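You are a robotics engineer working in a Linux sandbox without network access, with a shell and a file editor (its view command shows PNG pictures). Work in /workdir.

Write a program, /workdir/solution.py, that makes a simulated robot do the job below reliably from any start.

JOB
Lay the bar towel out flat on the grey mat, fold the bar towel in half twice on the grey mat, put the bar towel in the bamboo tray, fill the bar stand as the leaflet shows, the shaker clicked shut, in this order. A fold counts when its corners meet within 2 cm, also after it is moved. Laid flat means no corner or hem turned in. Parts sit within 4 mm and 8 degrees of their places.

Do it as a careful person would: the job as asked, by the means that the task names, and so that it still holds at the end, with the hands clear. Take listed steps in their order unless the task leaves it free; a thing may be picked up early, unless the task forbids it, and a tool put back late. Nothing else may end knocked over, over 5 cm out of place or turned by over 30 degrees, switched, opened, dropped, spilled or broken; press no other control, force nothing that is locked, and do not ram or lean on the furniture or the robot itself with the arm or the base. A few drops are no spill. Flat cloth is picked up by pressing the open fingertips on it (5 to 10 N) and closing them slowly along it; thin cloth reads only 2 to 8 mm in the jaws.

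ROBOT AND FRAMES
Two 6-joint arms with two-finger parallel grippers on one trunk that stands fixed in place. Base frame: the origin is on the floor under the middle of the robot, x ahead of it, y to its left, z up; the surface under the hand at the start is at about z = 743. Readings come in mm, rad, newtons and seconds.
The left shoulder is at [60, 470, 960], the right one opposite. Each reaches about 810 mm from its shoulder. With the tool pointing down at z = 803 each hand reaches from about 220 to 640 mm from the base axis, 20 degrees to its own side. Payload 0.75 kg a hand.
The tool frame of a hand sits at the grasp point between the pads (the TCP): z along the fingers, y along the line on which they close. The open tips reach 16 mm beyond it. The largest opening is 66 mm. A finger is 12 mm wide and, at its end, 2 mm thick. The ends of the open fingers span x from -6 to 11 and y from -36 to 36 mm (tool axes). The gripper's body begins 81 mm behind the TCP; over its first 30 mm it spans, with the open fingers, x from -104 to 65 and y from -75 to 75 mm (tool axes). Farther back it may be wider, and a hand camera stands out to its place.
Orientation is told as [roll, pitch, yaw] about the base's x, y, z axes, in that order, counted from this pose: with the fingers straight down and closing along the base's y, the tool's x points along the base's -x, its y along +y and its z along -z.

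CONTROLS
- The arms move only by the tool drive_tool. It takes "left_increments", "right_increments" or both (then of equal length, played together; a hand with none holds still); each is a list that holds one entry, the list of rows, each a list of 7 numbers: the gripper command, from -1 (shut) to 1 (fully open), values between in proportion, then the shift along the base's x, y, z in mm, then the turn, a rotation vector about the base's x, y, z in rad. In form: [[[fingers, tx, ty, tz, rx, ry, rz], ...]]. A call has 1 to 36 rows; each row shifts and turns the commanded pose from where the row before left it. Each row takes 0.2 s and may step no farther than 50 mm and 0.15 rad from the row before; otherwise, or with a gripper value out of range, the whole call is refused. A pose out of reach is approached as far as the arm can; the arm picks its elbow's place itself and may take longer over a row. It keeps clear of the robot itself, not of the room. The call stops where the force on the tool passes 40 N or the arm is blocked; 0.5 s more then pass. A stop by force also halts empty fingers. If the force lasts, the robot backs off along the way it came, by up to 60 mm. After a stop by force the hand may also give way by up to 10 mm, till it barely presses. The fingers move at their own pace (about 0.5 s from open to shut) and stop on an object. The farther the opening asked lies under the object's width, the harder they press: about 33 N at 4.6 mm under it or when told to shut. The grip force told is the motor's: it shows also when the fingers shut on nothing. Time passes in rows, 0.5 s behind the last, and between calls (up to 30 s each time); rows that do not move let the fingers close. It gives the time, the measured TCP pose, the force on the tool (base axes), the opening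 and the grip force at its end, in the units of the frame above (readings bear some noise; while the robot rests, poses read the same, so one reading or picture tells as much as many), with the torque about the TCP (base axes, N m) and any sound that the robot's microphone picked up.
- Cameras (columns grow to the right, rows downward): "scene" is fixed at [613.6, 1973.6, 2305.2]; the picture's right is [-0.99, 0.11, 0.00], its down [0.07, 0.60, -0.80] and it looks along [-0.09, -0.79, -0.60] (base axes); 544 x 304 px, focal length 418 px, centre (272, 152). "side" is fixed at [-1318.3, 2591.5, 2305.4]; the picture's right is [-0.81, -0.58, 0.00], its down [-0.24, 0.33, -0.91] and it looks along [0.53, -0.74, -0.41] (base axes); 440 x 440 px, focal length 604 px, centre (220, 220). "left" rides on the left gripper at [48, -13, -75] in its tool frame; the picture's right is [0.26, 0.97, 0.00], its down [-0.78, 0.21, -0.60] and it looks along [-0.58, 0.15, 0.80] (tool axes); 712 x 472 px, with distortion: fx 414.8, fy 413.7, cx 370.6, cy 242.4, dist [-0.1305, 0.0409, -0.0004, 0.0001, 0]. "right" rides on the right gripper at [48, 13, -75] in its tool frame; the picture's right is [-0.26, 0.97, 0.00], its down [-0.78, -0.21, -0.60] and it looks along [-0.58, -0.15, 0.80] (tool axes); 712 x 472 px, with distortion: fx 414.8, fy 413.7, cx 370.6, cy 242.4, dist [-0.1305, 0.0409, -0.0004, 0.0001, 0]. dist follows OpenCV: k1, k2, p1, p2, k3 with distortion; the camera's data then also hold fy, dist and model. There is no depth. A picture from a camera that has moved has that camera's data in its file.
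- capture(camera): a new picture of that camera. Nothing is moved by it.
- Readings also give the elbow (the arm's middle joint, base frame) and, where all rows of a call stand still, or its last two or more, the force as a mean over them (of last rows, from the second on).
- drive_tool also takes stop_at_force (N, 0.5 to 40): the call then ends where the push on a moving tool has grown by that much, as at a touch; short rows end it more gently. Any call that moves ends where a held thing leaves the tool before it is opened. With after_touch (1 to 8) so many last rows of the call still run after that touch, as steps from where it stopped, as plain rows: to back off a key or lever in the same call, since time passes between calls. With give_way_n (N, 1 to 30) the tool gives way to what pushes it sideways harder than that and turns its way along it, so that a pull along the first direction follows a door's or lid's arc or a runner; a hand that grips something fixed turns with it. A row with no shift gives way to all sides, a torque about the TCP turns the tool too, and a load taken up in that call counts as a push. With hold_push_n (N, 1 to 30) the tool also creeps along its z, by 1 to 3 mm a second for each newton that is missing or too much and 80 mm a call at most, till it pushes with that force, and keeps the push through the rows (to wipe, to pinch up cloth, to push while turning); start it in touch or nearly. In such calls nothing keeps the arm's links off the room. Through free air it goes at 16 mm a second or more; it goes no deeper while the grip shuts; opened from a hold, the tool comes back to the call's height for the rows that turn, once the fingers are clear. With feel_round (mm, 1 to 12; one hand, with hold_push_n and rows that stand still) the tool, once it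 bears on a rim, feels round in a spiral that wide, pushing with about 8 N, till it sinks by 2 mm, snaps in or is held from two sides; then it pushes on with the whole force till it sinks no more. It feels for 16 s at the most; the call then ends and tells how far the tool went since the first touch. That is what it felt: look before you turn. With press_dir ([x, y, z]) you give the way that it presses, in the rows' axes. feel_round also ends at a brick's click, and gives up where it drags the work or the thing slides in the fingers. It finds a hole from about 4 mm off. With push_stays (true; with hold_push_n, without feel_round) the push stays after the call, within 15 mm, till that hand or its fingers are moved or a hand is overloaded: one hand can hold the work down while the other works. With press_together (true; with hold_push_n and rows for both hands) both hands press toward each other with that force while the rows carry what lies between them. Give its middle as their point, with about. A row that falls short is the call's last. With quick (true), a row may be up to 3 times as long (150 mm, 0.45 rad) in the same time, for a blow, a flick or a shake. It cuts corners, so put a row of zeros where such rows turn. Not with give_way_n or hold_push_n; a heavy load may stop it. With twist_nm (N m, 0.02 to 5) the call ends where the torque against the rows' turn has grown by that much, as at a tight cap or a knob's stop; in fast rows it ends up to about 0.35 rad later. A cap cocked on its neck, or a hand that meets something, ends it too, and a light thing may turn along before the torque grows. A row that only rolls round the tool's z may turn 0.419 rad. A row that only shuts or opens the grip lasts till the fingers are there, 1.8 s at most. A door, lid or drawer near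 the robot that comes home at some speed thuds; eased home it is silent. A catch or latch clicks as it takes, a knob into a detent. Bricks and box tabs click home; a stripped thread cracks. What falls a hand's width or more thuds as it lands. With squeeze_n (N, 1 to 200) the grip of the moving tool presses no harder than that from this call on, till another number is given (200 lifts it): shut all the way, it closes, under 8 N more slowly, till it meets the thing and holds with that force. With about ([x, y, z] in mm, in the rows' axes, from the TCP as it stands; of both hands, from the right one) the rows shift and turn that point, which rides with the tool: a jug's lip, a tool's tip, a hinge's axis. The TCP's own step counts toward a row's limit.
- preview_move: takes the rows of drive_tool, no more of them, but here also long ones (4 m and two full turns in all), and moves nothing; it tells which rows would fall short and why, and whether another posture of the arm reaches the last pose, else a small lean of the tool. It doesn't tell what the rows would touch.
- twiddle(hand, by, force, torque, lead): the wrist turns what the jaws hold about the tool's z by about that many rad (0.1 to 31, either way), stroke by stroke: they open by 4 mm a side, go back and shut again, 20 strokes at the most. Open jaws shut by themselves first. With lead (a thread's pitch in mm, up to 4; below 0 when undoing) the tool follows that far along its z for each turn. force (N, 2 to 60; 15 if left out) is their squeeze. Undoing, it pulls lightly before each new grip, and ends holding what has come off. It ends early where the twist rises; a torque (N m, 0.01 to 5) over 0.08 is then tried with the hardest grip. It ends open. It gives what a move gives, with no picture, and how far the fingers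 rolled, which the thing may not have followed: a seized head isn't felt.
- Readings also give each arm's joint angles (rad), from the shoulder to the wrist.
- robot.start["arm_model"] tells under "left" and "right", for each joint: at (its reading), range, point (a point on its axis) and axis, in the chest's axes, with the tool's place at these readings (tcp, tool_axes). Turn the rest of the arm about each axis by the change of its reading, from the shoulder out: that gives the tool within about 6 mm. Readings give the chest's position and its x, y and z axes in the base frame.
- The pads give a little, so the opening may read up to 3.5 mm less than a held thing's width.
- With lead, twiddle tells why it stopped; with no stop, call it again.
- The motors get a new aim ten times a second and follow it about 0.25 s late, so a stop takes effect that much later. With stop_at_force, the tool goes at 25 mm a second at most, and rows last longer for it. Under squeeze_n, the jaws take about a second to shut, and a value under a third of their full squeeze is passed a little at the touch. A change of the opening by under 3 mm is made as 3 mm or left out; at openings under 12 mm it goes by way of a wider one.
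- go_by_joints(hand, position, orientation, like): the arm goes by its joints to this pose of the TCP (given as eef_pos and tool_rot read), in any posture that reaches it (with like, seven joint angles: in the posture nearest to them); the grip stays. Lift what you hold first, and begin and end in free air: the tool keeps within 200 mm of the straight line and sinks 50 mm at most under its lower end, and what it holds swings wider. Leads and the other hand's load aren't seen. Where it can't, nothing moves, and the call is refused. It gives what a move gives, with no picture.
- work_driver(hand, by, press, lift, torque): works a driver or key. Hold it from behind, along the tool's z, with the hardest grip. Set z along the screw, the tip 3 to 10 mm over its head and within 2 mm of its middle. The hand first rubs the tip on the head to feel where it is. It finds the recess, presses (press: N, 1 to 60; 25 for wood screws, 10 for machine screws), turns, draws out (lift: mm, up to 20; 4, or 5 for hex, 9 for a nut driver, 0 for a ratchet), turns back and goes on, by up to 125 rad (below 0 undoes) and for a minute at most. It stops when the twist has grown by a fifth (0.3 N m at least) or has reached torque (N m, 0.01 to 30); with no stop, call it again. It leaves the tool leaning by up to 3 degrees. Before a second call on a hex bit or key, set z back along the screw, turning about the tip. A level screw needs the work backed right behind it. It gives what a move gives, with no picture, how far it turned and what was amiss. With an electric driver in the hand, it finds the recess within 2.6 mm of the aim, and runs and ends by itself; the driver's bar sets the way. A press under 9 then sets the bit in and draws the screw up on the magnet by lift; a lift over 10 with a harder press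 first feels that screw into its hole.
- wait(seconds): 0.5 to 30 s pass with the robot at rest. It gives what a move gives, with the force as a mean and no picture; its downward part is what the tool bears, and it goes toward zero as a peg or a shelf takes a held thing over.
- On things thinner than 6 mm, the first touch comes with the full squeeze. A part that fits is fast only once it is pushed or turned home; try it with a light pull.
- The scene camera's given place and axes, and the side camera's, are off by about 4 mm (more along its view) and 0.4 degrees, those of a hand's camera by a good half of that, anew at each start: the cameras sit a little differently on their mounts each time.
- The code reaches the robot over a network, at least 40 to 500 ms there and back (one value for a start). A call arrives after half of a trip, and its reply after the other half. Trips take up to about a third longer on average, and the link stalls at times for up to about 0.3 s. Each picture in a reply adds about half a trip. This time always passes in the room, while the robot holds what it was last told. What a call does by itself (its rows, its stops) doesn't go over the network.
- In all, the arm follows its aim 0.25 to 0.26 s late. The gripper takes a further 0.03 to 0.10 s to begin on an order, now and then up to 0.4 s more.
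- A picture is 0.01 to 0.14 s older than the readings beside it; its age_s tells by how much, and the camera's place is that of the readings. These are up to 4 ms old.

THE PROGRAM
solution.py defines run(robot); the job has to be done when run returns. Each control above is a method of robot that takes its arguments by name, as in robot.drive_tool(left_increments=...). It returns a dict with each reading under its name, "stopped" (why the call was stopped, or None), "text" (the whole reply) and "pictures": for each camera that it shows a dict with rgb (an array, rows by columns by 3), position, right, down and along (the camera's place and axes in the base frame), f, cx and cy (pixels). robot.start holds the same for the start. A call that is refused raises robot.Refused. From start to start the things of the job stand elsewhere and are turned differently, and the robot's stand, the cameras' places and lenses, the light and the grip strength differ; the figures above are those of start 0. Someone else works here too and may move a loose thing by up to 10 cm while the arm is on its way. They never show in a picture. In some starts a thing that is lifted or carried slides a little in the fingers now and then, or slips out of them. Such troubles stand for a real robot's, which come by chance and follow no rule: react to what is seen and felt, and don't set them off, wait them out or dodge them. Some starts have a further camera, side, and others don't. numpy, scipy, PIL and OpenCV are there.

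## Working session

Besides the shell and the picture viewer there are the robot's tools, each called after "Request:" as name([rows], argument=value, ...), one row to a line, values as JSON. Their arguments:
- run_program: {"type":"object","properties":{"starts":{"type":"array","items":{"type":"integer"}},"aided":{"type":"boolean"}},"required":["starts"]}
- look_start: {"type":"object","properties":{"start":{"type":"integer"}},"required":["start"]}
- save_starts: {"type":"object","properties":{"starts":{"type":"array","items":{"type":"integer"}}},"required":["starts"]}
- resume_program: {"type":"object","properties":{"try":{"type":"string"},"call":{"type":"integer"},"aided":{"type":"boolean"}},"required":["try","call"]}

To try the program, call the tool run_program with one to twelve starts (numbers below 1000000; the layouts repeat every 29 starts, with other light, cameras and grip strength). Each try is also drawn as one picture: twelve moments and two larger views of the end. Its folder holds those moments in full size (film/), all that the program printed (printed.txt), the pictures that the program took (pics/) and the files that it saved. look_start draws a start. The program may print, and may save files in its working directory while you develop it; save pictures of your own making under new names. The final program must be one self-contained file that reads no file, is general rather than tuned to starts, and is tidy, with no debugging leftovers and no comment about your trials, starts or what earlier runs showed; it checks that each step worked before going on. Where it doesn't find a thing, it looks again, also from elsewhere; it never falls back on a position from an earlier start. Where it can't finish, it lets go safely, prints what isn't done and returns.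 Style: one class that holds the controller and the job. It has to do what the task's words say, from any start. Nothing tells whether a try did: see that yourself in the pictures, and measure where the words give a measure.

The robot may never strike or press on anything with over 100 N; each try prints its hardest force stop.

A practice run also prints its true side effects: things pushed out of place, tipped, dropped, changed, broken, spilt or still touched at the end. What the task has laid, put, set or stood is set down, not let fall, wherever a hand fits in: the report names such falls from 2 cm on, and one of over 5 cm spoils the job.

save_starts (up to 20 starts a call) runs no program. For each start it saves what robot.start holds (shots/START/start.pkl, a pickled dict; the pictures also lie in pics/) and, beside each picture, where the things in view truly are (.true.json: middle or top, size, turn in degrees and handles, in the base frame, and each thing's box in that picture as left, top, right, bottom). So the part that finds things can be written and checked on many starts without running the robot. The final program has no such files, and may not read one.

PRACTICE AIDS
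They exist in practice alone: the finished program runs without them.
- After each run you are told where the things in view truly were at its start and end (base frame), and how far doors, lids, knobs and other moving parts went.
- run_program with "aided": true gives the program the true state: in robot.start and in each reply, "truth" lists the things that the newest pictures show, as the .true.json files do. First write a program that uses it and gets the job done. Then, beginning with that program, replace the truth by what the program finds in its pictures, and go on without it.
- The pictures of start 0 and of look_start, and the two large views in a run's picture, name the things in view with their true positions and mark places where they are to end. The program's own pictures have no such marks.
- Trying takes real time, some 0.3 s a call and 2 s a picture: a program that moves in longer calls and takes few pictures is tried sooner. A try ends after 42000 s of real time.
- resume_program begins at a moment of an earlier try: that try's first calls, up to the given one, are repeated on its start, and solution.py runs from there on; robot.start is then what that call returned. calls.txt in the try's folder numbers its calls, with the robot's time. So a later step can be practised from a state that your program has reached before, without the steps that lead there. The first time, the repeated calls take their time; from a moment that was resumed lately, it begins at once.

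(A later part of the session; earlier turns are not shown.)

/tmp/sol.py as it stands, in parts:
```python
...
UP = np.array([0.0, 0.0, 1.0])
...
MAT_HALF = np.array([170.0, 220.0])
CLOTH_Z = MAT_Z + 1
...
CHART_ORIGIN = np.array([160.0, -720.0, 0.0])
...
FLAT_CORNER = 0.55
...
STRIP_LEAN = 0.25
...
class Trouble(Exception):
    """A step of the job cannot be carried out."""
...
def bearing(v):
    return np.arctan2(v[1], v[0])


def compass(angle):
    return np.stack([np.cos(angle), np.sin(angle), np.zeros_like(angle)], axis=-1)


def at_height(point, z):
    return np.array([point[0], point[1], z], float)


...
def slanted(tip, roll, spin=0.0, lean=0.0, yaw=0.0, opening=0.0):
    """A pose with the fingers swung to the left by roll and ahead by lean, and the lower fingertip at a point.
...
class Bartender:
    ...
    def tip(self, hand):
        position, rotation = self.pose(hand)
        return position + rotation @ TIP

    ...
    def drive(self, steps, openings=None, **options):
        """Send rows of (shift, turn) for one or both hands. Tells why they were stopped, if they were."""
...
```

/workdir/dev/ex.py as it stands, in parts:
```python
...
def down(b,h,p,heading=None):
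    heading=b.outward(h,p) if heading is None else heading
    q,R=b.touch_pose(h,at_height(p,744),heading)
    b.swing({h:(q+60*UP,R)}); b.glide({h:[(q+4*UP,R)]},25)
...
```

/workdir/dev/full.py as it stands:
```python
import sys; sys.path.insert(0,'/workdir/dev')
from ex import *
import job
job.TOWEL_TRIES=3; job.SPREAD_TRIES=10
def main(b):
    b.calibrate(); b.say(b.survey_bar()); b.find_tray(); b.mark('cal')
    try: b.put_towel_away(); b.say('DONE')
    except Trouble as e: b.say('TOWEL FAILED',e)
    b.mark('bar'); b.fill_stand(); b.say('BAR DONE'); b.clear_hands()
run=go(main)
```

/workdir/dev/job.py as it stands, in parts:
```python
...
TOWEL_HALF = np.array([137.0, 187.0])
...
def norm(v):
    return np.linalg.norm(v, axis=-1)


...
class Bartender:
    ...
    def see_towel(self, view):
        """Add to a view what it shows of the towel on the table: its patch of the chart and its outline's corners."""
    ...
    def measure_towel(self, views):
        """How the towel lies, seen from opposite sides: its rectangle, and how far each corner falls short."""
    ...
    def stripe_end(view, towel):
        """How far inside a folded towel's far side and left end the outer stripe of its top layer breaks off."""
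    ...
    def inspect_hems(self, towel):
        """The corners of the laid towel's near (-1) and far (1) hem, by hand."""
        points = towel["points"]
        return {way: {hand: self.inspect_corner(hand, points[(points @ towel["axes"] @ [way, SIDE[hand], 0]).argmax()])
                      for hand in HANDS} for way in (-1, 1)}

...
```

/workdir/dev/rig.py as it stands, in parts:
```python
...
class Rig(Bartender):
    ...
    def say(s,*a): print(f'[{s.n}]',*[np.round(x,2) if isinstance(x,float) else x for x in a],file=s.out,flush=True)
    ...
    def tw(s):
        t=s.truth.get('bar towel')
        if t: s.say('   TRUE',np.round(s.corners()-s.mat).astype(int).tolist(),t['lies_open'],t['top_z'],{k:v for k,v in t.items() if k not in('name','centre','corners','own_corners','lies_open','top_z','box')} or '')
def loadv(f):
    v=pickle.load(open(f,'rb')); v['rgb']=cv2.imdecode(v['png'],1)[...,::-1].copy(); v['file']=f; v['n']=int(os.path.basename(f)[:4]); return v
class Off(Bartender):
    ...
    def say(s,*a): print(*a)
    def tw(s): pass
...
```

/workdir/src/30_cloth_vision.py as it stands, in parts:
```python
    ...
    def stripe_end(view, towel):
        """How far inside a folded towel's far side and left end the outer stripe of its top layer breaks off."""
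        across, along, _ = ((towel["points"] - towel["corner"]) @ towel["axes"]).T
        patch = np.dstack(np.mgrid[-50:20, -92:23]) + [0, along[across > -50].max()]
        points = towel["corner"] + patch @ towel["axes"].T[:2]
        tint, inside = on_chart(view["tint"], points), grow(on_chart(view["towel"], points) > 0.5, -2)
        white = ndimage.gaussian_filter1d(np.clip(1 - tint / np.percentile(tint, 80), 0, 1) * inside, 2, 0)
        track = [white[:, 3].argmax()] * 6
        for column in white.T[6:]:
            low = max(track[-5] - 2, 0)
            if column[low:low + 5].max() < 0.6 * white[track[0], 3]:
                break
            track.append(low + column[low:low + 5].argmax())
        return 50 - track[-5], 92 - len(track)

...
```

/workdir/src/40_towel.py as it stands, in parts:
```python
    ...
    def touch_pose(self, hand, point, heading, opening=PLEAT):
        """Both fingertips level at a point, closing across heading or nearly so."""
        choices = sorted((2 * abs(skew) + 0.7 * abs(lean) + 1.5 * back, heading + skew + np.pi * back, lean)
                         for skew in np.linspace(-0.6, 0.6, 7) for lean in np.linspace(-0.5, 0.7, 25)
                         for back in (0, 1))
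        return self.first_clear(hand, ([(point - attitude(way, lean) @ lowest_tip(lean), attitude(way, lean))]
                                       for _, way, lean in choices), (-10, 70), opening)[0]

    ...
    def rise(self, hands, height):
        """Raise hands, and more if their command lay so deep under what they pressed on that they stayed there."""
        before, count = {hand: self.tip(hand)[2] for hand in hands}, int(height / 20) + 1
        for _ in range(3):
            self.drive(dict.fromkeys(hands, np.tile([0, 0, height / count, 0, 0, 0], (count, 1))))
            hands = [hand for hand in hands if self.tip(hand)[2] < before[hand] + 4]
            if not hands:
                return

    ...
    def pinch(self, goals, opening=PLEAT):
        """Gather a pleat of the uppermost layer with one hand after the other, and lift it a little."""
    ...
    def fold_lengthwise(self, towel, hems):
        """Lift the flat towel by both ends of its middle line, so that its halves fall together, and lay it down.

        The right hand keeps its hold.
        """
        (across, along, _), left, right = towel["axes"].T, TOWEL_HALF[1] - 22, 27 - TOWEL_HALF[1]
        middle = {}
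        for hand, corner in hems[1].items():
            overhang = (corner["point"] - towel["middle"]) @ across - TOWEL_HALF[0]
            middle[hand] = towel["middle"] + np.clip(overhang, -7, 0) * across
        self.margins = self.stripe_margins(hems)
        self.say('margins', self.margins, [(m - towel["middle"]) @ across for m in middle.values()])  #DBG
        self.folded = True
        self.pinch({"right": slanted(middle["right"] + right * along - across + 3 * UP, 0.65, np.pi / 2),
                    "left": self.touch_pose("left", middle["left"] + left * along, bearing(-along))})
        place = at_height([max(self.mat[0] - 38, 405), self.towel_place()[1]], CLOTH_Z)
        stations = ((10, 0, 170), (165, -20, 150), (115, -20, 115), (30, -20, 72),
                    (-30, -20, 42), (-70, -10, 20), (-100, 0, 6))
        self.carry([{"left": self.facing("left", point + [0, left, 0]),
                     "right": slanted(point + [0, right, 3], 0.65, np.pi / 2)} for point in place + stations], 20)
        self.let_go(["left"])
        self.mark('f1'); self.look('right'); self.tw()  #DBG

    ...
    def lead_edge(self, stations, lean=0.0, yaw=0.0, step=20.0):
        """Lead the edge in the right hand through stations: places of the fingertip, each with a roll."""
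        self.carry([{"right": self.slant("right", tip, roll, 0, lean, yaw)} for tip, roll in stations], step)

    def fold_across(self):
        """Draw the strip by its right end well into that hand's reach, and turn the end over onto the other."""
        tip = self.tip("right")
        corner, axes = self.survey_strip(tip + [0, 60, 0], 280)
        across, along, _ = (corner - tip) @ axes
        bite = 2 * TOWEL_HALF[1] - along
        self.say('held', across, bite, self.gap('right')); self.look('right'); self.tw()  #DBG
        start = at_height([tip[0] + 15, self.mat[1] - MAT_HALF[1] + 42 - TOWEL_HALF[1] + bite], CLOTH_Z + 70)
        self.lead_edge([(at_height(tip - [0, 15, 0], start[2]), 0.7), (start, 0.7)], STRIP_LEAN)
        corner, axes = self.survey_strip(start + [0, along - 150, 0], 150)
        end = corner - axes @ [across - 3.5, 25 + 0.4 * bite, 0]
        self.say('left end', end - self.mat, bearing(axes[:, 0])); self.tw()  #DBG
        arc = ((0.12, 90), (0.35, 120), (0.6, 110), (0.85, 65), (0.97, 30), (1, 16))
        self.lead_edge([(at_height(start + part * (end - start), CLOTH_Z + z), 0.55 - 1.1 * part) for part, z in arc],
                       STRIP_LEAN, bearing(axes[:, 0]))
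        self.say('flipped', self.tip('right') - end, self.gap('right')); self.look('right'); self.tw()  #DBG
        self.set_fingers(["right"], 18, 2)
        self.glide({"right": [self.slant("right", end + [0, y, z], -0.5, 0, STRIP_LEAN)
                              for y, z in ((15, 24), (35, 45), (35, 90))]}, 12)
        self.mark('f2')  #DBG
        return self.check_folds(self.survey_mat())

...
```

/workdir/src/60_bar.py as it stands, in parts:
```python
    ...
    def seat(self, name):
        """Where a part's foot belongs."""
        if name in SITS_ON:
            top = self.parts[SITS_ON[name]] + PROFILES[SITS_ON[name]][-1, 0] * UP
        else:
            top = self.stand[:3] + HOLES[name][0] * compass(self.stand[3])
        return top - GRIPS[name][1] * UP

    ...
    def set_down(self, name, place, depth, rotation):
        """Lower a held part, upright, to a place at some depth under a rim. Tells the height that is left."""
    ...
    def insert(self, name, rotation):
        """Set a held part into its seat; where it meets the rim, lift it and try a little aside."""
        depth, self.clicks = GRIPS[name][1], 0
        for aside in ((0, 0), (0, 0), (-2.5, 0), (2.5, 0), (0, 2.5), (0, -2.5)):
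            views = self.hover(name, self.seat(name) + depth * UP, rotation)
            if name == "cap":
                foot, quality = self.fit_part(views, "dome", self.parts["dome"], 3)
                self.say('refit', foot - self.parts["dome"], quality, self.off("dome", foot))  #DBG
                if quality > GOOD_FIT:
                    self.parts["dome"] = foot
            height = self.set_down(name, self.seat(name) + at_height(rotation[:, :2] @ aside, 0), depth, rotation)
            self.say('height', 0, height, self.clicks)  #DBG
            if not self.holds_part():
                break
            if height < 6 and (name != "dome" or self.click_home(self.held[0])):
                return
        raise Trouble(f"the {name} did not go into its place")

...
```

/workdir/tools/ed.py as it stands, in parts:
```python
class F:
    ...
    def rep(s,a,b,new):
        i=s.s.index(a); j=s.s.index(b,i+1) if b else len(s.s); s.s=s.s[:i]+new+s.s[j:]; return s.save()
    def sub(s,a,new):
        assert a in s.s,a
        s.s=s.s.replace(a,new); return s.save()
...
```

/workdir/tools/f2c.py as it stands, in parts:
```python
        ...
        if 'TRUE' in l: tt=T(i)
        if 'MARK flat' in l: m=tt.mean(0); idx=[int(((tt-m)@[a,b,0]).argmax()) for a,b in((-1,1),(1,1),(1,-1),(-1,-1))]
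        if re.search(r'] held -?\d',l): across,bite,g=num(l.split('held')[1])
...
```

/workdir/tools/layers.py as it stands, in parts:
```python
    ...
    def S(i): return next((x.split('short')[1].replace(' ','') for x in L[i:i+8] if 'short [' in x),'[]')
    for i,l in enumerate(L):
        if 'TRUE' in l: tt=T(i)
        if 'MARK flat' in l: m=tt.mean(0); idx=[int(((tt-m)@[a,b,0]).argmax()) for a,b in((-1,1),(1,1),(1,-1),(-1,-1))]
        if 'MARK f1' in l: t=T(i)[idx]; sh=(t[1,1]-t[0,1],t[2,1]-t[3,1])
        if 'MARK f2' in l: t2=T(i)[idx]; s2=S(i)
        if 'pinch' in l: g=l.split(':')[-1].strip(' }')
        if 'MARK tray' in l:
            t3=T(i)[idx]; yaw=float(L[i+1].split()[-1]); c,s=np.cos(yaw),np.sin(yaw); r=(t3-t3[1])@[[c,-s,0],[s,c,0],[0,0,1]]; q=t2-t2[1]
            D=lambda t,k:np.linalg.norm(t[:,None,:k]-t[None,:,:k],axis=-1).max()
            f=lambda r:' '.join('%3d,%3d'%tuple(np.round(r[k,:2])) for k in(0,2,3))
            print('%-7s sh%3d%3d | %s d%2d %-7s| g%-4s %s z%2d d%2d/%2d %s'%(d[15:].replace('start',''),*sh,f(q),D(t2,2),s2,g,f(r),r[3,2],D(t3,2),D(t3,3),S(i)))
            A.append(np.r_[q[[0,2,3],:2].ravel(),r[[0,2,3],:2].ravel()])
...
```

View /workdir/view/a.jpg

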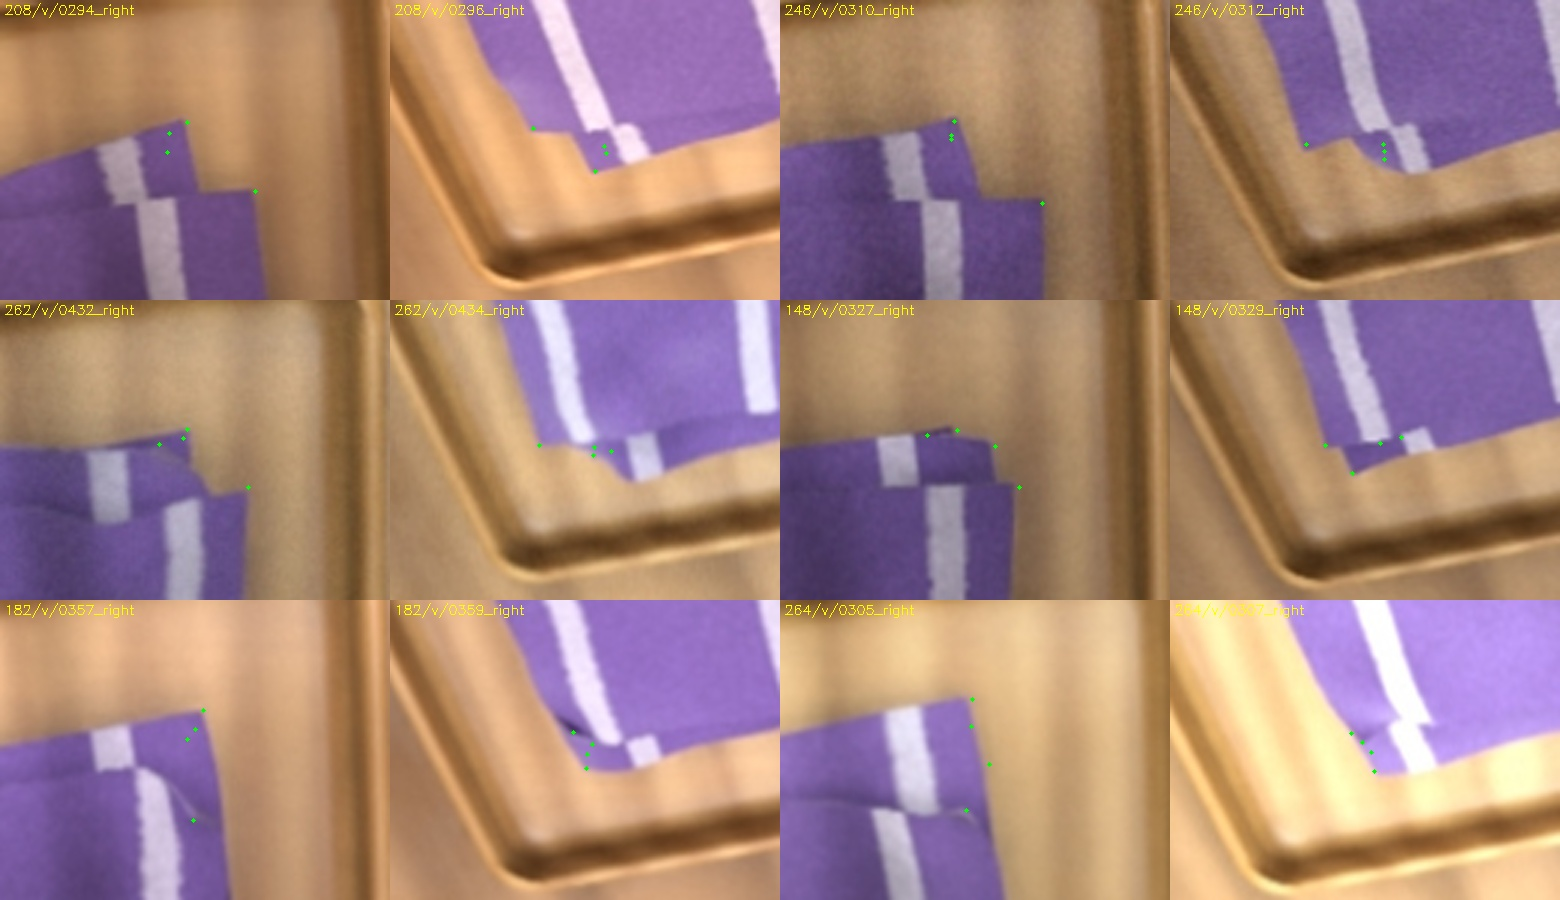

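```bash
cd /workdir && cat dev/shear.py; for d in runs/099_* runs/100_*; do echo $d; grep -v RECT $d/out.txt | cut -c1-160 | head -40; done
```

```text
import sys; sys.path.insert(0,'/workdir/dev')
from ex import *
import job
V=eval(open('/workdir/dev/variants.txt').read())
def main(b):
    job.SHEAR=V[runno()]; b.come_down=lambda *a:0; b.mark=lambda n:0; b.opening=dict.fromkeys(HANDS,52)
    c={'point':b.mat+0,'score':1,'margin':15.3}
    b.fold_lengthwise({'axes':np.eye(3),'middle':b.towel_place()},{w:{h:c for h in HANDS} for w in(1,-1)})
    b.slide_to_middle(); b.square_grip(); b.look('right'); b.tw()
run=go(main,'/workdir/runs/092_start124/state_170_flat.pkl')
runs/099_start124
[170] margins {1: 15.3, -1: 23.3} [np.float64(-7.0), np.float64(-7.0)]
[173] pinch {'left': 2.7, 'right': 1.9}
[177]    TRUE [[-20, -183, 1], [-19, -184, 2], [-20, 190, 14], [-21, 190, 1]] 0.49 761.0 
[183] beside 1.9 [-7.6 26.2 -2.4]
[183]    TRUE [[-25, -184, 3], [-25, -183, 5], [-21, 189, 13], [-21, 190, 1]] 0.32 861.0 
[186] slid [  4.7  -6.4 -68. ]
[186]    TRUE [[-26, -184, 1], [-24, -183, 2], [-21, 189, 13], [-21, 190, 1]] 0.32 863.0 
[192]    TRUE [[-14, -189, 8], [-14, -188, 10], [-22, 182, 13], [-22, 185, 1]] 0.49 776.0 
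runs/100_start124
[170] margins {1: 15.3, -1: 23.3} [np.float64(-7.0), np.float64(-7.0)]
[173] pinch {'left': 2.3, 'right': 1.9}
[177]    TRUE [[-20, -187, 1], [-19, -185, 2], [-20, 189, 13], [-22, 186, 1]] 0.49 761.0 
[183] beside 1.9 [-7.6 25.2 -1.8]
[183]    TRUE [[-27, -187, 3], [-25, -184, 4], [-20, 189, 13], [-22, 186, 1]] 0.34 860.0 
[186] slid [  5.5  -6.6 -68.8]
[186]    TRUE [[-27, -187, 3], [-25, -184, 2], [-20, 189, 13], [-22, 186, 1]] 0.34 862.0 
[192]    TRUE [[-16, -192, 8], [-12, -189, 8], [-21, 182, 13], [-21, 183, 1]] 0.49 777.0 
```

```bash
cd /workdir && cat > tools/nr.py <<'EOF'
# nr.py GLOB.. : what the inspection of each lay saw (per corner: score, inward offsets), and the final result
import sys; sys.path[:0]=['/workdir/dev']
from rig import *
R=[]
for d in sorted(sum((glob.glob('/workdir/runs/'+g) for g in sys.argv[1:]),[])):
    L=open(d+'/out.txt').read().split('\n'); b=Off(d); b.say=lambda *a:0; V=sorted(glob.glob(d+'/v/*')); N=[int(os.path.basename(f)[:4]) for f in V]
    TT=lambda l:np.array(eval(l[l.index('[['):l.index(']]')+2]),float)
    for i,l in enumerate(L):
        if 'TRUE' in l: T=TT(l)
        if 'flat?' in l and float(l.split()[-1])<30:
            n=int(l[1:l.index(']')]); k=N.index(n); vs=[loadv(f) for f in V[k-5:k+1]]
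            towel=b.measure_towel([b.see_towel(v) for v in vs[:2]]); it=iter(vs[2:]); b.look_at=lambda *a:next(it); hems=b.inspect_hems(towel)
            C=[c for h in hems.values() for c in h.values()]; P=np.array([c['point'] for c in C])
            m=T.mean(0); idx=[int(((T-m)@[a,s,0]).argmax()) for a in(-1,1) for s in(1,-1)]
            r=dict(run=d[14:].replace('start',''),n=n,score=[c['score'] for c in C],off=np.abs((P-P.mean(0))@towel['axes'])[:,:2]-TOWEL_HALF,size=towel['size']-2*TOWEL_HALF,blunt=towel['blunt'],
                   off2=np.abs((P-towel['middle'])@towel['axes'])[:,:2]-towel['size']/2,true=T[idx],idx=idx,ok='MARK flat' in L[i+1],end=None)
            if r['ok']:
                j=next((j for j in range(i,len(L)) if 'MARK tray' in L[j] or 'Trouble' in L[j]),None)
                if j and 'tray' in L[j]: r['end']=TT(next(x for x in L[j:] if 'TRUE' in x))[idx]
            R.append(r)
pickle.dump(R,open('/workdir/data/nr.pkl','wb')); print(len(R))
EOF
time python3 tools/nr.py '090_*' '092_*' '097_*' '098_*' '101_*' '119_*' '121_*' '123_*' 2>&1 | tail -3
python3 - <<'EOF'
import pickle,numpy as np
R=pickle.load(open('/workdir/data/nr.pkl','rb'))
for r in sorted(R,key=lambda r:r['score'][1]):
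    if r['end'] is not None and (r['score'][1]<0.75 or r['off'][1].sum()<-8):
        e=r['end']; D=np.linalg.norm(e[:,None,:2]-e[None,:,:2],axis=-1).max()
        print(r['run'],r['n'],'c%d'%r['idx'][1],'%3d'%(100*r['score'][1]),r['off'][1].round(),r['off2'][1].round(),'z%d'%r['true'][1,2],'| 4-3',(e[1]-e[3]).astype(int),'d%d'%D)
EOF
```

```text
178
123_264 249 c3 -100 [-11. -12.] [-9. -9.] z18 | 4-3 [ -6 -22  15] d22
119_205 137 c2   8 [-9. -6.] [-2.  3.] z13 | 4-3 [ 0 -3  2] d6
092_124 412 c3  27 [  1. -10.] [  3. -11.] z9 | 4-3 [ -8 -27  12] d28
101_182 302 c1  32 [ -1. -15.] [ -1. -16.] z9 | 4-3 [ -6 -22  12] d22
097_126 131 c2  45 [-8. -8.] [-3.  3.] z3 | 4-3 [  4 -13   3] d13
092_120 122 c2  51 [ -7. -11.] [-6. -6.] z2 | 4-3 [-2 -2  2] d13
090_91 120 c2  53 [-7. -8.] [-5. -7.] z2 | 4-3 [-1 -2  2] d3
090_103 253 c0  56 [-8. -0.] [-6.  2.] z1 | 4-3 [ 5 -4 -2] d9
097_127 122 c2  60 [ -7. -10.] [-2. -8.] z5 | 4-3 [  5 -18   0] d18
119_213 121 c2  61 [ -4. -10.] [-2. -6.] z8 | 4-3 [ 1 -1  2] d3
119_208 239 c0  61 [-2. -2.] [ 4. -2.] z7 | 4-3 [ 14 -18  -4] d24
097_146 122 c2  61 [-11. -11.] [-7. -5.] z13 | 4-3 [ 11 -17   9] d20
090_97 123 c2  62 [-4. -5.] [ 0. -2.] z1 | 4-3 [  2 -10   3] d10
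092_123 121 c2  63 [ -1. -11.] [ 3. -8.] z1 | 4-3 [  3 -12   3] d12
119_206 216 c2  63 [-1. -5.] [ 3. -2.] z7 | 4-3 [ -2 -12   3] d12
121_232 122 c2  63 [-6. -7.] [-4. -5.] z1 | 4-3 [ 4 -7  1] d8
121_220 122 c2  63 [-6. -4.] [-3. -3.] z2 | 4-3 [  3 -10   3] d10
121_233 121 c2  64 [-6. -5.] [-2. -3.] z4 | 4-3 [ 0 -3  1] d5
090_100 188 c2  68 [-4. -6.] [-4. -4.] z1 | 4-3 [  3 -12   0] d12
090_96 121 c2  68 [-6. -5.] [-3. -4.] z2 | 4-3 [2 0 1] d36
097_134 346 c1  69 [ -1. -16.] [  2. -16.] z-2 | 4-3 [-6 -9  3] d10
119_209 123 c2  70 [ -3. -10.] [  5. -11.] z11 | 4-3 [ 0 -8  8] d10
101_179 185 c0  73 [-1.  0.] [3. 3.] z1 | 4-3 [ 1 -2  2] d11
097_131 333 c2  73 [-4. -4.] [-1. -3.] z8 | 4-3 [ 6 -7  3] d16
119_207 122 c2  73 [-6. -8.] [ 2. -4.] z13 | 4-3 [ 0 -1  6] d6
119_212 335 c2  74 [-13.  -8.] [-11.  -1.] z13 | 4-3 [-1 -1  9] d4
119_204 122 c2  74 [-11.  -2.] [-8.  2.] z1 | 4-3 [  4 -12   2] d12
119_211 174 c2  74 [-3. -7.] [ 2. -2.] z1 | 4-3 [-3 -4 15] d42
090_104 121 c2  78 [-7. -3.] [-6.  0.] z3 | 4-3 [  3 -12   6] d12
101_174 181 c3  79 [-4. -6.] [ 5. -1.] z1 | 4-3 [-10 -11   1] d14
123_265 151 c3  79 [-0. -9.] [ 6. -7.] z1 | 4-3 [ 1 -2  2] d6
121_218 177 c0  81 [-8. -4.] [-10.   2.] z1 | 4-3 [ 2 -2  1] d8
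097_145 122 c2  81 [-8. -2.] [-4. -0.] z1 | 4-3 [  3 -10   3] d10
097_135 889 c1  81 [-6. -7.] [ 1. -5.] z7 | 4-3 [  4 -17   0] d17
092_117 127 c2  83 [-6. -3.] [-2.  4.] z1 | 4-3 [ 1 -9  3] d9
092_125 143 c2  84 [-5. -5.] [-4. -0.] z1 | 4-3 [  3 -12   1] d12
101_192 168 c3  84 [-6. -3.] [-5. -3.] z2 | 4-3 [-1 -4  2] d6
real	1m12.123s
user	1m9.218s
sys	0m1.156s
```

```bash
cd /workdir && cat > tools/fc.py <<'EOF'
# fc.py GLOB.. : collect folded-towel surveys (mat and tray) with the truth
import sys; sys.path[:0]=['/workdir/dev']
from rig import *
R=[]
for d in sorted(sum((glob.glob('/workdir/runs/'+g) for g in sys.argv[1:]),[])):
    L=open(d+'/out.txt').read().split('\n'); b=Off(d); b.say=lambda *a:0; V=sorted(glob.glob(d+'/v/*')); N=[int(os.path.basename(f)[:4]) for f in V]
    TT=lambda l:np.array(eval(l[l.index('[['):l.index(']]')+2]),float); kind=None
    for i,l in enumerate(L):
        if 'TRUE' in l: T=TT(l)
        if 'MARK flat' in l: m=T.mean(0); idx=[int(((T-m)@[a,s,0]).argmax()) for a,s in((-1,1),(1,1),(1,-1),(-1,-1))]
        if 'MARK f2' in l: kind='mat'
        if 'MARK tray' in l: kind='tray'
        if 'RECT' in l and kind:
            n=int(l[1:l.index(']')]); k=N.index(n); vs=[b.see_towel(loadv(f)) for f in V[k-1:k+1]]; t=b.measure_towel(vs); T=TT(L[i+1])
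            loc=((t['points']-t['corner'])@t['axes'])[:,:2]
            R.append(dict(run=d[14:].replace('start',''),n=n,kind=kind,true=((T[idx]+b.mat-t['corner'])@t['axes']),ends=[b.stripe_end(v,t) for v in vs],margin=15.3 if idx[3] in(1,2) else 23.3,
                          pts=loc[(loc>-70).all(1)].astype(np.float32),size=t['size'],blunt=t['blunt'])); kind=None
pickle.dump(R,open('/workdir/data/fc.pkl','wb')); print(len(R))
EOF
time python3 tools/fc.py '081_*' '089_*' '090_*' '092_*' '097_*' '098_*' '101_*' '119_*' '121_*' '123_*' 2>&1 | tail -3
cat > /tmp/fc2.py <<'EOF'
import pickle,numpy as np
np.set_printoptions(precision=0,suppress=True,linewidth=200)
R=pickle.load(open('/workdir/data/fc.pkl','rb')); O=[]
for r in R:
    T=r['true'][:,:2]; D=np.linalg.norm(T[:,None]-T[None],axis=-1); p=r['pts']; e=np.mean(r['ends'],0)
    top=np.array([r['margin']-e[0],p[p[:,0]>-50,1].max()-e[1]]); ref=p[(p@[0.6,1]).argmax()]
    old=np.linalg.norm(np.maximum(e-[r['margin'],0],0))>14.5 or (np.abs(r['size']-[135,184])>12).any() or r['blunt'].max()>20
    O.append((np.linalg.norm(top-ref),r['run'],r['kind'],D.max(),D[3].max(),top-ref,top-T[3],old,r['blunt'][0]))
O.sort(key=lambda o:-o[0])
for i,o in enumerate(O):
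    if i<45 or o[3]>19.5: print(i,'%.1f %s %s d%d d4 %d'%o[:5],o[5],o[6],'REJ' if o[7] else '','blunt %d'%o[8])
E=np.array([o[6] for o in O]); print(np.median(E,0),np.median(abs(E-np.median(E,0)),0))
EOF
python3 /tmp/fc2.py
```

```text
210
0 37.3 089_89 mat d115 d4 115 [-12. -35.] [79. 30.] REJ blunt 4
1 31.0 081_62 tray d7 d4 7 [  6. -30.] [  6. -24.] REJ blunt 1
2 22.8 123_246 tray d25 d4 25 [ 20. -11.] [4. 9.]  blunt 10
3 21.7 119_210 mat d27 d4 21 [ 15. -16.] [5. 4.] REJ blunt 0
4 20.7 081_73 mat d19 d4 19 [ 16. -13.] [1. 2.]  blunt 11
5 20.2 119_208 tray d24 d4 24 [ 17. -11.] [4. 9.]  blunt 7
6 19.0 123_262 tray d21 d4 21 [17. -9.] [4. 3.]  blunt 10
7 17.8 097_146 tray d20 d4 20 [ 13. -13.] [3. 6.]  blunt 5
8 17.5 090_96 tray d36 d4 36 [15. -9.] [2. 5.]  blunt 8
9 17.1 097_135 tray d19 d4 19 [ 10. -14.] [2. 5.]  blunt 2
10 15.8 081_67 tray d20 d4 20 [  3. -16.] [2. 3.] REJ blunt 3
11 15.7 097_127 tray d18 d4 18 [  9. -12.] [3. 4.]  blunt 2
12 15.5 098_147 mat d33 d4 18 [  0. -16.] [ 7. -1.] REJ blunt -1
13 15.1 097_131 mat d11 d4 11 [14. -5.] [5. 3.]  blunt 11
14 15.0 081_68 mat d38 d4 28 [  9. -12.] [3. 0.]  blunt 9
15 14.8 097_135 tray d17 d4 17 [  6. -13.] [3. 4.]  blunt 2
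16 14.6 098_152 tray d19 d4 19 [  8. -12.] [2. 7.]  blunt 2
17 14.5 097_129 mat d29 d4 27 [11.  9.] [8. 9.]  blunt 7
18 14.4 123_264 mat d25 d4 17 [  9. -11.] [12.  4.]  blunt 3
19 14.4 090_102 mat d7 d4 7 [12. -7.] [12. -3.]  blunt 11
20 14.2 092_106 tray d18 d4 18 [  9. -11.] [1. 5.]  blunt 2
21 14.0 097_131 tray d16 d4 16 [14. -4.] [ 4. 11.]  blunt 9
22 14.0 081_73 tray d17 d4 17 [  5. -13.] [1. 4.]  blunt 5
23 13.9 123_262 mat d22 d4 22 [14.  1.] [ 6. -3.]  blunt 11
24 13.7 090_101 mat d24 d4 20 [13. -3.] [ 1. 13.]  blunt 9
25 13.1 081_68 tray d50 d4 30 [  0. -13.] [3. 7.] REJ blunt 5
26 12.6 081_67 mat d16 d4 16 [10. -8.] [ 5. -3.]  blunt 9
27 12.4 089_74 mat d23 d4 14 [  5. -11.] [2. 1.]  blunt 3
28 11.7 098_148 mat d21 d4 21 [11. -4.] [ 3. -1.]  blunt 10
29 11.6 101_155 mat d82 d4 82 [11. -3.] [50. 67.] REJ blunt 0
30 11.6 123_246 mat d6 d4 6 [11.  1.] [4. 2.]  blunt 9
31 11.5 123_264 tray d22 d4 22 [ 8. -8.] [11. 13.]  blunt 2
32 11.2 081_67 tray d17 d4 17 [  2. -11.] [2. 5.] REJ blunt 5
33 11.2 097_135 mat d14 d4 12 [ 9. -6.] [ 3. -2.]  blunt 8
34 11.2 092_124 mat d15 d4 15 [11.  4.] [13. 13.]  blunt 16
35 11.1 097_130 tray d17 d4 17 [11.  0.] [ 1. 16.]  blunt 5
36 11.0 090_101 tray d22 d4 22 [11. -2.] [ 2. 18.]  blunt 3
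37 10.9 090_103 tray d9 d4 9 [11.  2.] [2. 9.]  blunt 8
38 10.8 090_96 mat d31 d4 30 [10. -4.] [ 1. -0.]  blunt 7
39 10.7 092_121 mat d14 d4 14 [10. -4.] [ 1. -0.]  blunt 6
40 10.6 089_76 tray d19 d4 19 [  2. -10.] [3. 7.]  blunt 0
41 10.6 090_87 mat d35 d4 33 [ 9. -6.] [ 4. -1.]  blunt 5
42 10.5 101_158 mat d12 d4 10 [10. -4.] [ 5. -4.]  blunt 4
43 10.5 097_126 tray d13 d4 13 [ 6. -9.] [2. 5.]  blunt 2
44 10.5 092_125 tray d12 d4 12 [ 6. -8.] [2. 4.]  blunt 1
50 10.1 081_72 tray d20 d4 20 [10.  0.] [ 6. 19.]  blunt 0
55 9.5 119_203 mat d34 d4 34 [-7. -6.] [ 24. -11.]  blunt 1
59 9.3 092_124 tray d28 d4 28 [ 9. -0.] [16. 26.]  blunt 3
71 9.0 101_182 tray d22 d4 22 [ 6. -7.] [10. 14.]  blunt 3
72 8.9 123_265 mat d20 d4 13 [ 8. -4.] [3. 1.]  blunt 5
81 8.3 097_129 tray d25 d4 22 [ 8. -2.] [ 4. 11.]  blunt 3
82 8.3 098_148 tray d22 d4 22 [ 8. -2.] [2. 7.]  blunt 6
83 8.1 092_106 mat d21 d4 17 [ 6. -5.] [ 2. -1.]  blunt 4
89 7.6 098_154 mat d31 d4 31 [-8. -1.] [16. -3.] REJ blunt 9
97 7.3 123_244 mat d20 d4 16 [ 7. -2.] [ 2. -3.]  blunt 11
100 7.1 089_89 mat d20 d4 16 [ 3. -6.] [ 4. -1.]  blunt 4
107 6.8 097_145 mat d21 d4 11 [ 5. -5.] [1. 3.]  blunt 2
114 6.4 090_87 tray d33 d4 28 [ 6. -2.] [4. 9.]  blunt 2
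124 5.8 090_99 mat d20 d4 20 [4. 4.] [0. 0.]  blunt 6
142 5.1 097_128 mat d30 d4 26 [ 5. -0.] [3. 1.]  blunt 4
190 2.9 097_128 tray d27 d4 24 [3. 0.] [2. 5.]  blunt 2
192 2.9 119_211 tray d42 d4 39 [3. 1.] [3. 5.]  blunt 5
194 2.6 119_211 mat d43 d4 38 [3. 0.] [4. 4.]  blunt 2
[2. 2.] [1. 3.]
real	0m31.139s
user	0m29.487s
sys	0m0.932s
```

```bash
cd /workdir && cat tools/ed.py && python3 - <<'EOF'
import numpy as np
rng=np.random.default_rng(0)
def sim(A,sig,cl):
    e=rng.normal(0,sig,(20000,1,2))+[-0.4,0]; n=rng.normal(0,0.55,(20000,len(A),2)); ok=np.linalg.norm(e+n+A,axis=-1)<cl
    return (~ok.any(1)).mean().round(4),(ok.argmax(1)[ok.any(1)]+1).mean().round(2)
old=np.array(((0, 0), (0, 0), (-2.5, 0), (2.5, 0), (0, 2.5), (0, -2.5)))
for sig,cl in((1,1.6),(1,1.1),(1.5,1.1),(2,1.6)):
    print(sig,cl,'old',sim(old,sig,cl),[(c,sim(np.array([c*np.sqrt(k)*np.array([np.cos(2.4*(k-1)),np.sin(2.4*(k-1))]) for k in range(9)]),sig,cl)) for c in(0.9,1.1,1.3)])
EOF
```

```text
class F:
    def __init__(s,p): s.p='/workdir/src/'+p; s.s=open(s.p).read()
    def rep(s,a,b,new):
        i=s.s.index(a); j=s.s.index(b,i+1) if b else len(s.s); s.s=s.s[:i]+new+s.s[j:]; return s.save()
    def sub(s,a,new):
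        assert a in s.s,a
        s.s=s.s.replace(a,new); return s.save()
    def save(s): open(s.p,'w').write(s.s); return s
1 1.6 old (np.float64(0.0692), np.float64(1.85)) [(0.9, (np.float64(0.0196), np.float64(1.95))), (1.1, (np.float64(0.0244), np.float64(1.89))), (1.3, (np.float64(0.042), np.float64(1.82)))]
1 1.1 old (np.float64(0.3281), np.float64(2.12)) [(0.9, (np.float64(0.1396), np.float64(2.67))), (1.1, (np.float64(0.2008), np.float64(2.43))), (1.3, (np.float64(0.2844), np.float64(2.14)))]
1.5 1.1 old (np.float64(0.4588), np.float64(2.72)) [(0.9, (np.float64(0.2905), np.float64(3.52))), (1.1, (np.float64(0.3182), np.float64(3.37))), (1.3, (np.float64(0.3717), np.float64(3.07)))]
2 1.6 old (np.float64(0.3254), np.float64(2.9)) [(0.9, (np.float64(0.2596), np.float64(3.39))), (1.1, (np.float64(0.2164), np.float64(3.47))), (1.3, (np.float64(0.2014), np.float64(3.41)))]
```

```bash
cd /workdir && python3 - <<'EOF'
import sys; sys.path.insert(0,'tools')
from ed import F
f=F('60_bar.py')
f.sub('''where it meets the rim, lift it and try a little aside."""''','''where it meets the rim, lift it and try a little aside, along a spiral."""')
'''.split("')")[0])
f.sub('''        for aside in ((0, 0), (0, 0), (-2.5, 0), (2.5, 0), (0, 2.5), (0, -2.5)):
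''','''        for attempt in range(9):
''')
f.sub('''            height = self.set_down(name, self.seat(name) + at_height(rotation[:, :2] @ aside, 0), depth, rotation)
''','''            aside = np.sqrt(attempt) * compass(self.stand[3] + 2.4 * (attempt - 1))
            height = self.set_down(name, self.seat(name) + aside, depth, rotation)
''')
f=F('40_towel.py')
f.rep('''        before, count = {hand: self.tip(hand)[2] for hand in hands}, int(height / 20) + 1''','''            if not hands:''','''        before = {hand: self.tip(hand)[2] for hand in hands}
        for rows in (height // 15, 1, 1, 2, 2):
            self.drive(dict.fromkeys(hands, np.tile([0, 0, 15, 0, 0, 0], (rows, 1))))
            hands = [hand for hand in hands if self.tip(hand)[2] < before[hand] + 8]
''')
f.sub('''        self.pinch({"right": slanted(middle["right"] + right * along - across + 3 * UP, 0.65, np.pi / 2),
                    "left": self.touch_pose("left", middle["left"] + left * along, bearing(-along))})''','''        self.pinch({"right": slanted(middle["right"] + right * along - 1.5 * across + 3 * UP, 0.65, np.pi / 2),
                    "left": self.touch_pose("left", middle["left"] + left * along + across, bearing(-along))})''')
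f.rep('''        end = corner - axes @ [across - 3.5''','''        self.say('flipped\'''','''        end = corner - axes @ [across - 1, 24 + 0.4 * bite, 0]
        self.say('left end', end - self.mat, bearing(axes[:, 0])); self.tw()  #DBG
        for arc in (((0.12, 90), (0.35, 120), (0.6, 110), (0.85, 65), (0.97, 30)), ((1, 19),)):
            stations = [(at_height(start + part * (end - start), CLOTH_Z + z), 0.55 - 1.1 * part) for part, z in arc]
            self.lead_edge(stations, STRIP_LEAN, bearing(axes[:, 0]))
''')
f=F('30_cloth_vision.py')
f.rep('''        """How far inside a folded towel's far side and left end''','''        tint, inside =''','''        """How far inside the far corner of a folded towel's left end the outer stripe of its top layer breaks off."""
        corner = towel["points"][(towel["points"] @ towel["axes"] @ [0.6, 1, 0]).argmax()]
        points = corner + np.dstack(np.mgrid[-48:22, -92:23]) @ towel["axes"].T[:2]
''')
f.sub('''        shortfall = np.mean([self.stripe_end(view, towel) for view in towel["views"]], axis=0) - [margin, 0]
        self.say('short', shortfall.round().astype(int).tolist())  #DBG
        if norm(np.maximum(shortfall, 0)) > 14.5:
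            raise Trouble("the top layer of the folded towel falls short")''','''        offset = np.mean([self.stripe_end(view, towel) for view in towel["views"]], axis=0) - [margin, 0]
        self.say('short', offset.round().astype(int).tolist())  #DBG
        if norm(offset) > 15:
            raise Trouble("the top layer of the folded towel lies askew")''')
f.sub('''        """Whether the hems and all four corners lie where those of the whole towel belong, square on the mat."""
''','''        """Whether the hems and all four corners lie where those of the whole towel belong, square on the mat.

        The near right corner will end on top of the folded towel, where nothing holds a crease down.
        """
''')
f.sub('''        return np.abs(flaws).max() < within and (np.abs(points - self.mat)[:, :2] < MAT_HALF + 10).all()''','''        on_mat = (np.abs(points - self.mat)[:, :2] < MAT_HALF + 10).all()
        return on_mat and np.abs(flaws).max() < within and hems[-1]["right"]["score"] > FLAT_CORNER - 0.18''')
EOF
python3 tools/build.py && python3 tools/build.py /tmp/sol.py && python3 tools/lint.py /tmp/sol.py; grep -n "along a spiral" src/60_bar.py
cat > tools/fc3.py <<'EOF'
# fc3.py GLOB.. : the present fold check on all recorded strips and folded towels
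import sys; sys.path[:0]=['/workdir/dev']
from rig import *
A={}
for d in sorted(sum((glob.glob('/workdir/runs/'+g) for g in sys.argv[1:]),[])):
    L=open(d+'/out.txt').read().split('\n'); b=Off(d); b.say=lambda *a:0; V=sorted(glob.glob(d+'/v/*')); N=[int(os.path.basename(f)[:4]) for f in V]
    TT=lambda l:np.array(eval(l[l.index('[['):l.index(']]')+2]),float); kind=None
    for i,l in enumerate(L):
        if 'TRUE' in l: T=TT(l)
        if 'MARK flat' in l: m=T.mean(0); idx=[int(((T-m)@[a,s,0]).argmax()) for a,s in((-1,1),(1,1),(1,-1),(-1,-1))]
        for k,w in(('MARK f1','strip'),('MARK f2','mat'),('MARK tray','tray'),('Trouble',None)):
            if k in l: kind=w
        if 'RECT' in l and kind:
            n=int(l[1:l.index(']')]); k=N.index(n); vs=[b.see_towel(loadv(f)) for f in (V[k-1:k+1] if kind!='strip' else [V[k]]*2)]; T=TT(L[i+1])[idx]
            if kind=='strip':
                for v in vs: v['towel'][:,:int(T[:2,1].max()+b.mat[1]-150-CHART_ORIGIN[1])]=False
            t=b.measure_towel(vs); o=np.mean([b.stripe_end(v,t) for v in vs],0)-[15.3 if idx[1 if kind=='strip' else 3] in(1,2) else 23.3,0]
            S=T[:2] if kind=='strip' else T; D=norm(S[:,None,:2]-S[None,:,:2]).max()
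            if norm(o)>12 or D>20 and kind=='strip': print(d[14:],n,kind,o.round(),round(norm(o)),'d%d'%D)
            if D<12: A.setdefault(kind,[]).append(o)
for k,a in A.items(): print(k,len(a),np.median(a,0))
EOF
python3 tools/fc3.py '090_*' '092_*' '097_*' '098_*' '101_*' '119_*' '121_*' '123_*'
```

```text
long fit_arms 33
long fit_edges 36
attr dice
1995 lines; >120: 0 max 120
no doc: ['__init__', 'read_arm', 'place_view', 'arm_angles', 'adopt', 'misses', 'merit', 'merit']
213:        """Set a held part into its seat; where it meets the rim, lift it and try a little aside, along a spiral."""Traceback (most recent call last):
  File "/workdir/tools/fc3.py", line 14, in <module>
    n=int(l[1:l.index(']')]); k=N.index(n); vs=[b.see_towel(loadv(f)) for f in (V[k-1:k+1] if kind!='strip' else [V[k]]*2)]; T=TT(L[i+1])[idx]
                                ~~~~~~~^^^
ValueError: 214 is not in list
```

```bash
cd /workdir && sed -i 's/k=N.index(n); vs=\[b.see_towel(loadv(f)) for f in (V/k=max(j for j in range(len(N)) if N[j]<=n); vs=[b.see_towel(loadv(f)) for f in (V/' tools/fc3.py && python3 tools/fc3.py '090_*' '092_*' '097_*' '098_*' '101_*' '119_*' '121_*' '123_*'
```

```text
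090_start101 147 strip [-2. 14.] 14 d18
090_start101 152 strip [-1. 14.] 14 d18
090_start102 531 mat [-11.   7.] 13 d7
090_start103 149 strip [-7.  1.] 7 d37
090_start103 154 strip [27. 65.] 70 d34
090_start96 147 strip [25.  1.] 25 d21
090_start96 152 strip [24.  0.] 24 d22
090_start96 178 tray [-13.   9.] 16 d36
092_start106 178 tray [-7. 11.] 13 d18
092_start118 156 strip [-42.  74.] 85 d75
092_start124 196 strip [23.  1.] 23 d24
097_start127 181 tray [-7. 12.] 14 d18
097_start128 220 strip [-1.  0.] 1 d21
097_start128 225 strip [-0.  0.] 0 d21
097_start129 350 mat [ -9. -10.] 14 d29
097_start131 371 mat [-12.   5.] 13 d11
097_start135 189 tray [-7. 14.] 16 d19
097_start135 916 strip [-3.  4.] 5 d23
097_start135 921 strip [-2.  9.] 9 d24
097_start135 947 tray [-5. 13.] 14 d17
097_start146 181 tray [-11.  13.] 17 d20
098_start147 375 mat [ 1. 16.] 16 d33
098_start150 348 strip [-1. 14.] 14 d15
098_start152 240 tray [-6. 12.] 14 d19
098_start163 243 strip [-7. 10.] 12 d14
098_start163 248 strip [ 6. 10.] 12 d77
119_start203 204 mat [ 8. 29.] 30 d34
119_start208 296 tray [-15.  11.] 18 d24
119_start210 303 strip [-7. 15.] 17 d16
119_start210 310 mat [-13.  16.] 20 d27
119_start211 200 strip [-1.  1.] 2 d34
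119_start211 205 strip [-2.  1.] 3 d34
119_start211 212 mat [ 3. 42.] 43 d43
123_start246 312 tray [-18.  12.] 21 d25
123_start262 434 tray [-15.   9.] 17 d21
123_start264 281 strip [-3. 12.] 12 d14
123_start264 288 mat [-7. 12.] 14 d25
123_start266 213 strip [23. 20.] 30 d44
strip 149 [-0.3  2. ]
mat 35 [-2.3  2. ]
tray 37 [-1.8  0. ]
```

```bash
cd /workdir && cp dev/full.py solution.py
```

```text
(no output)
```

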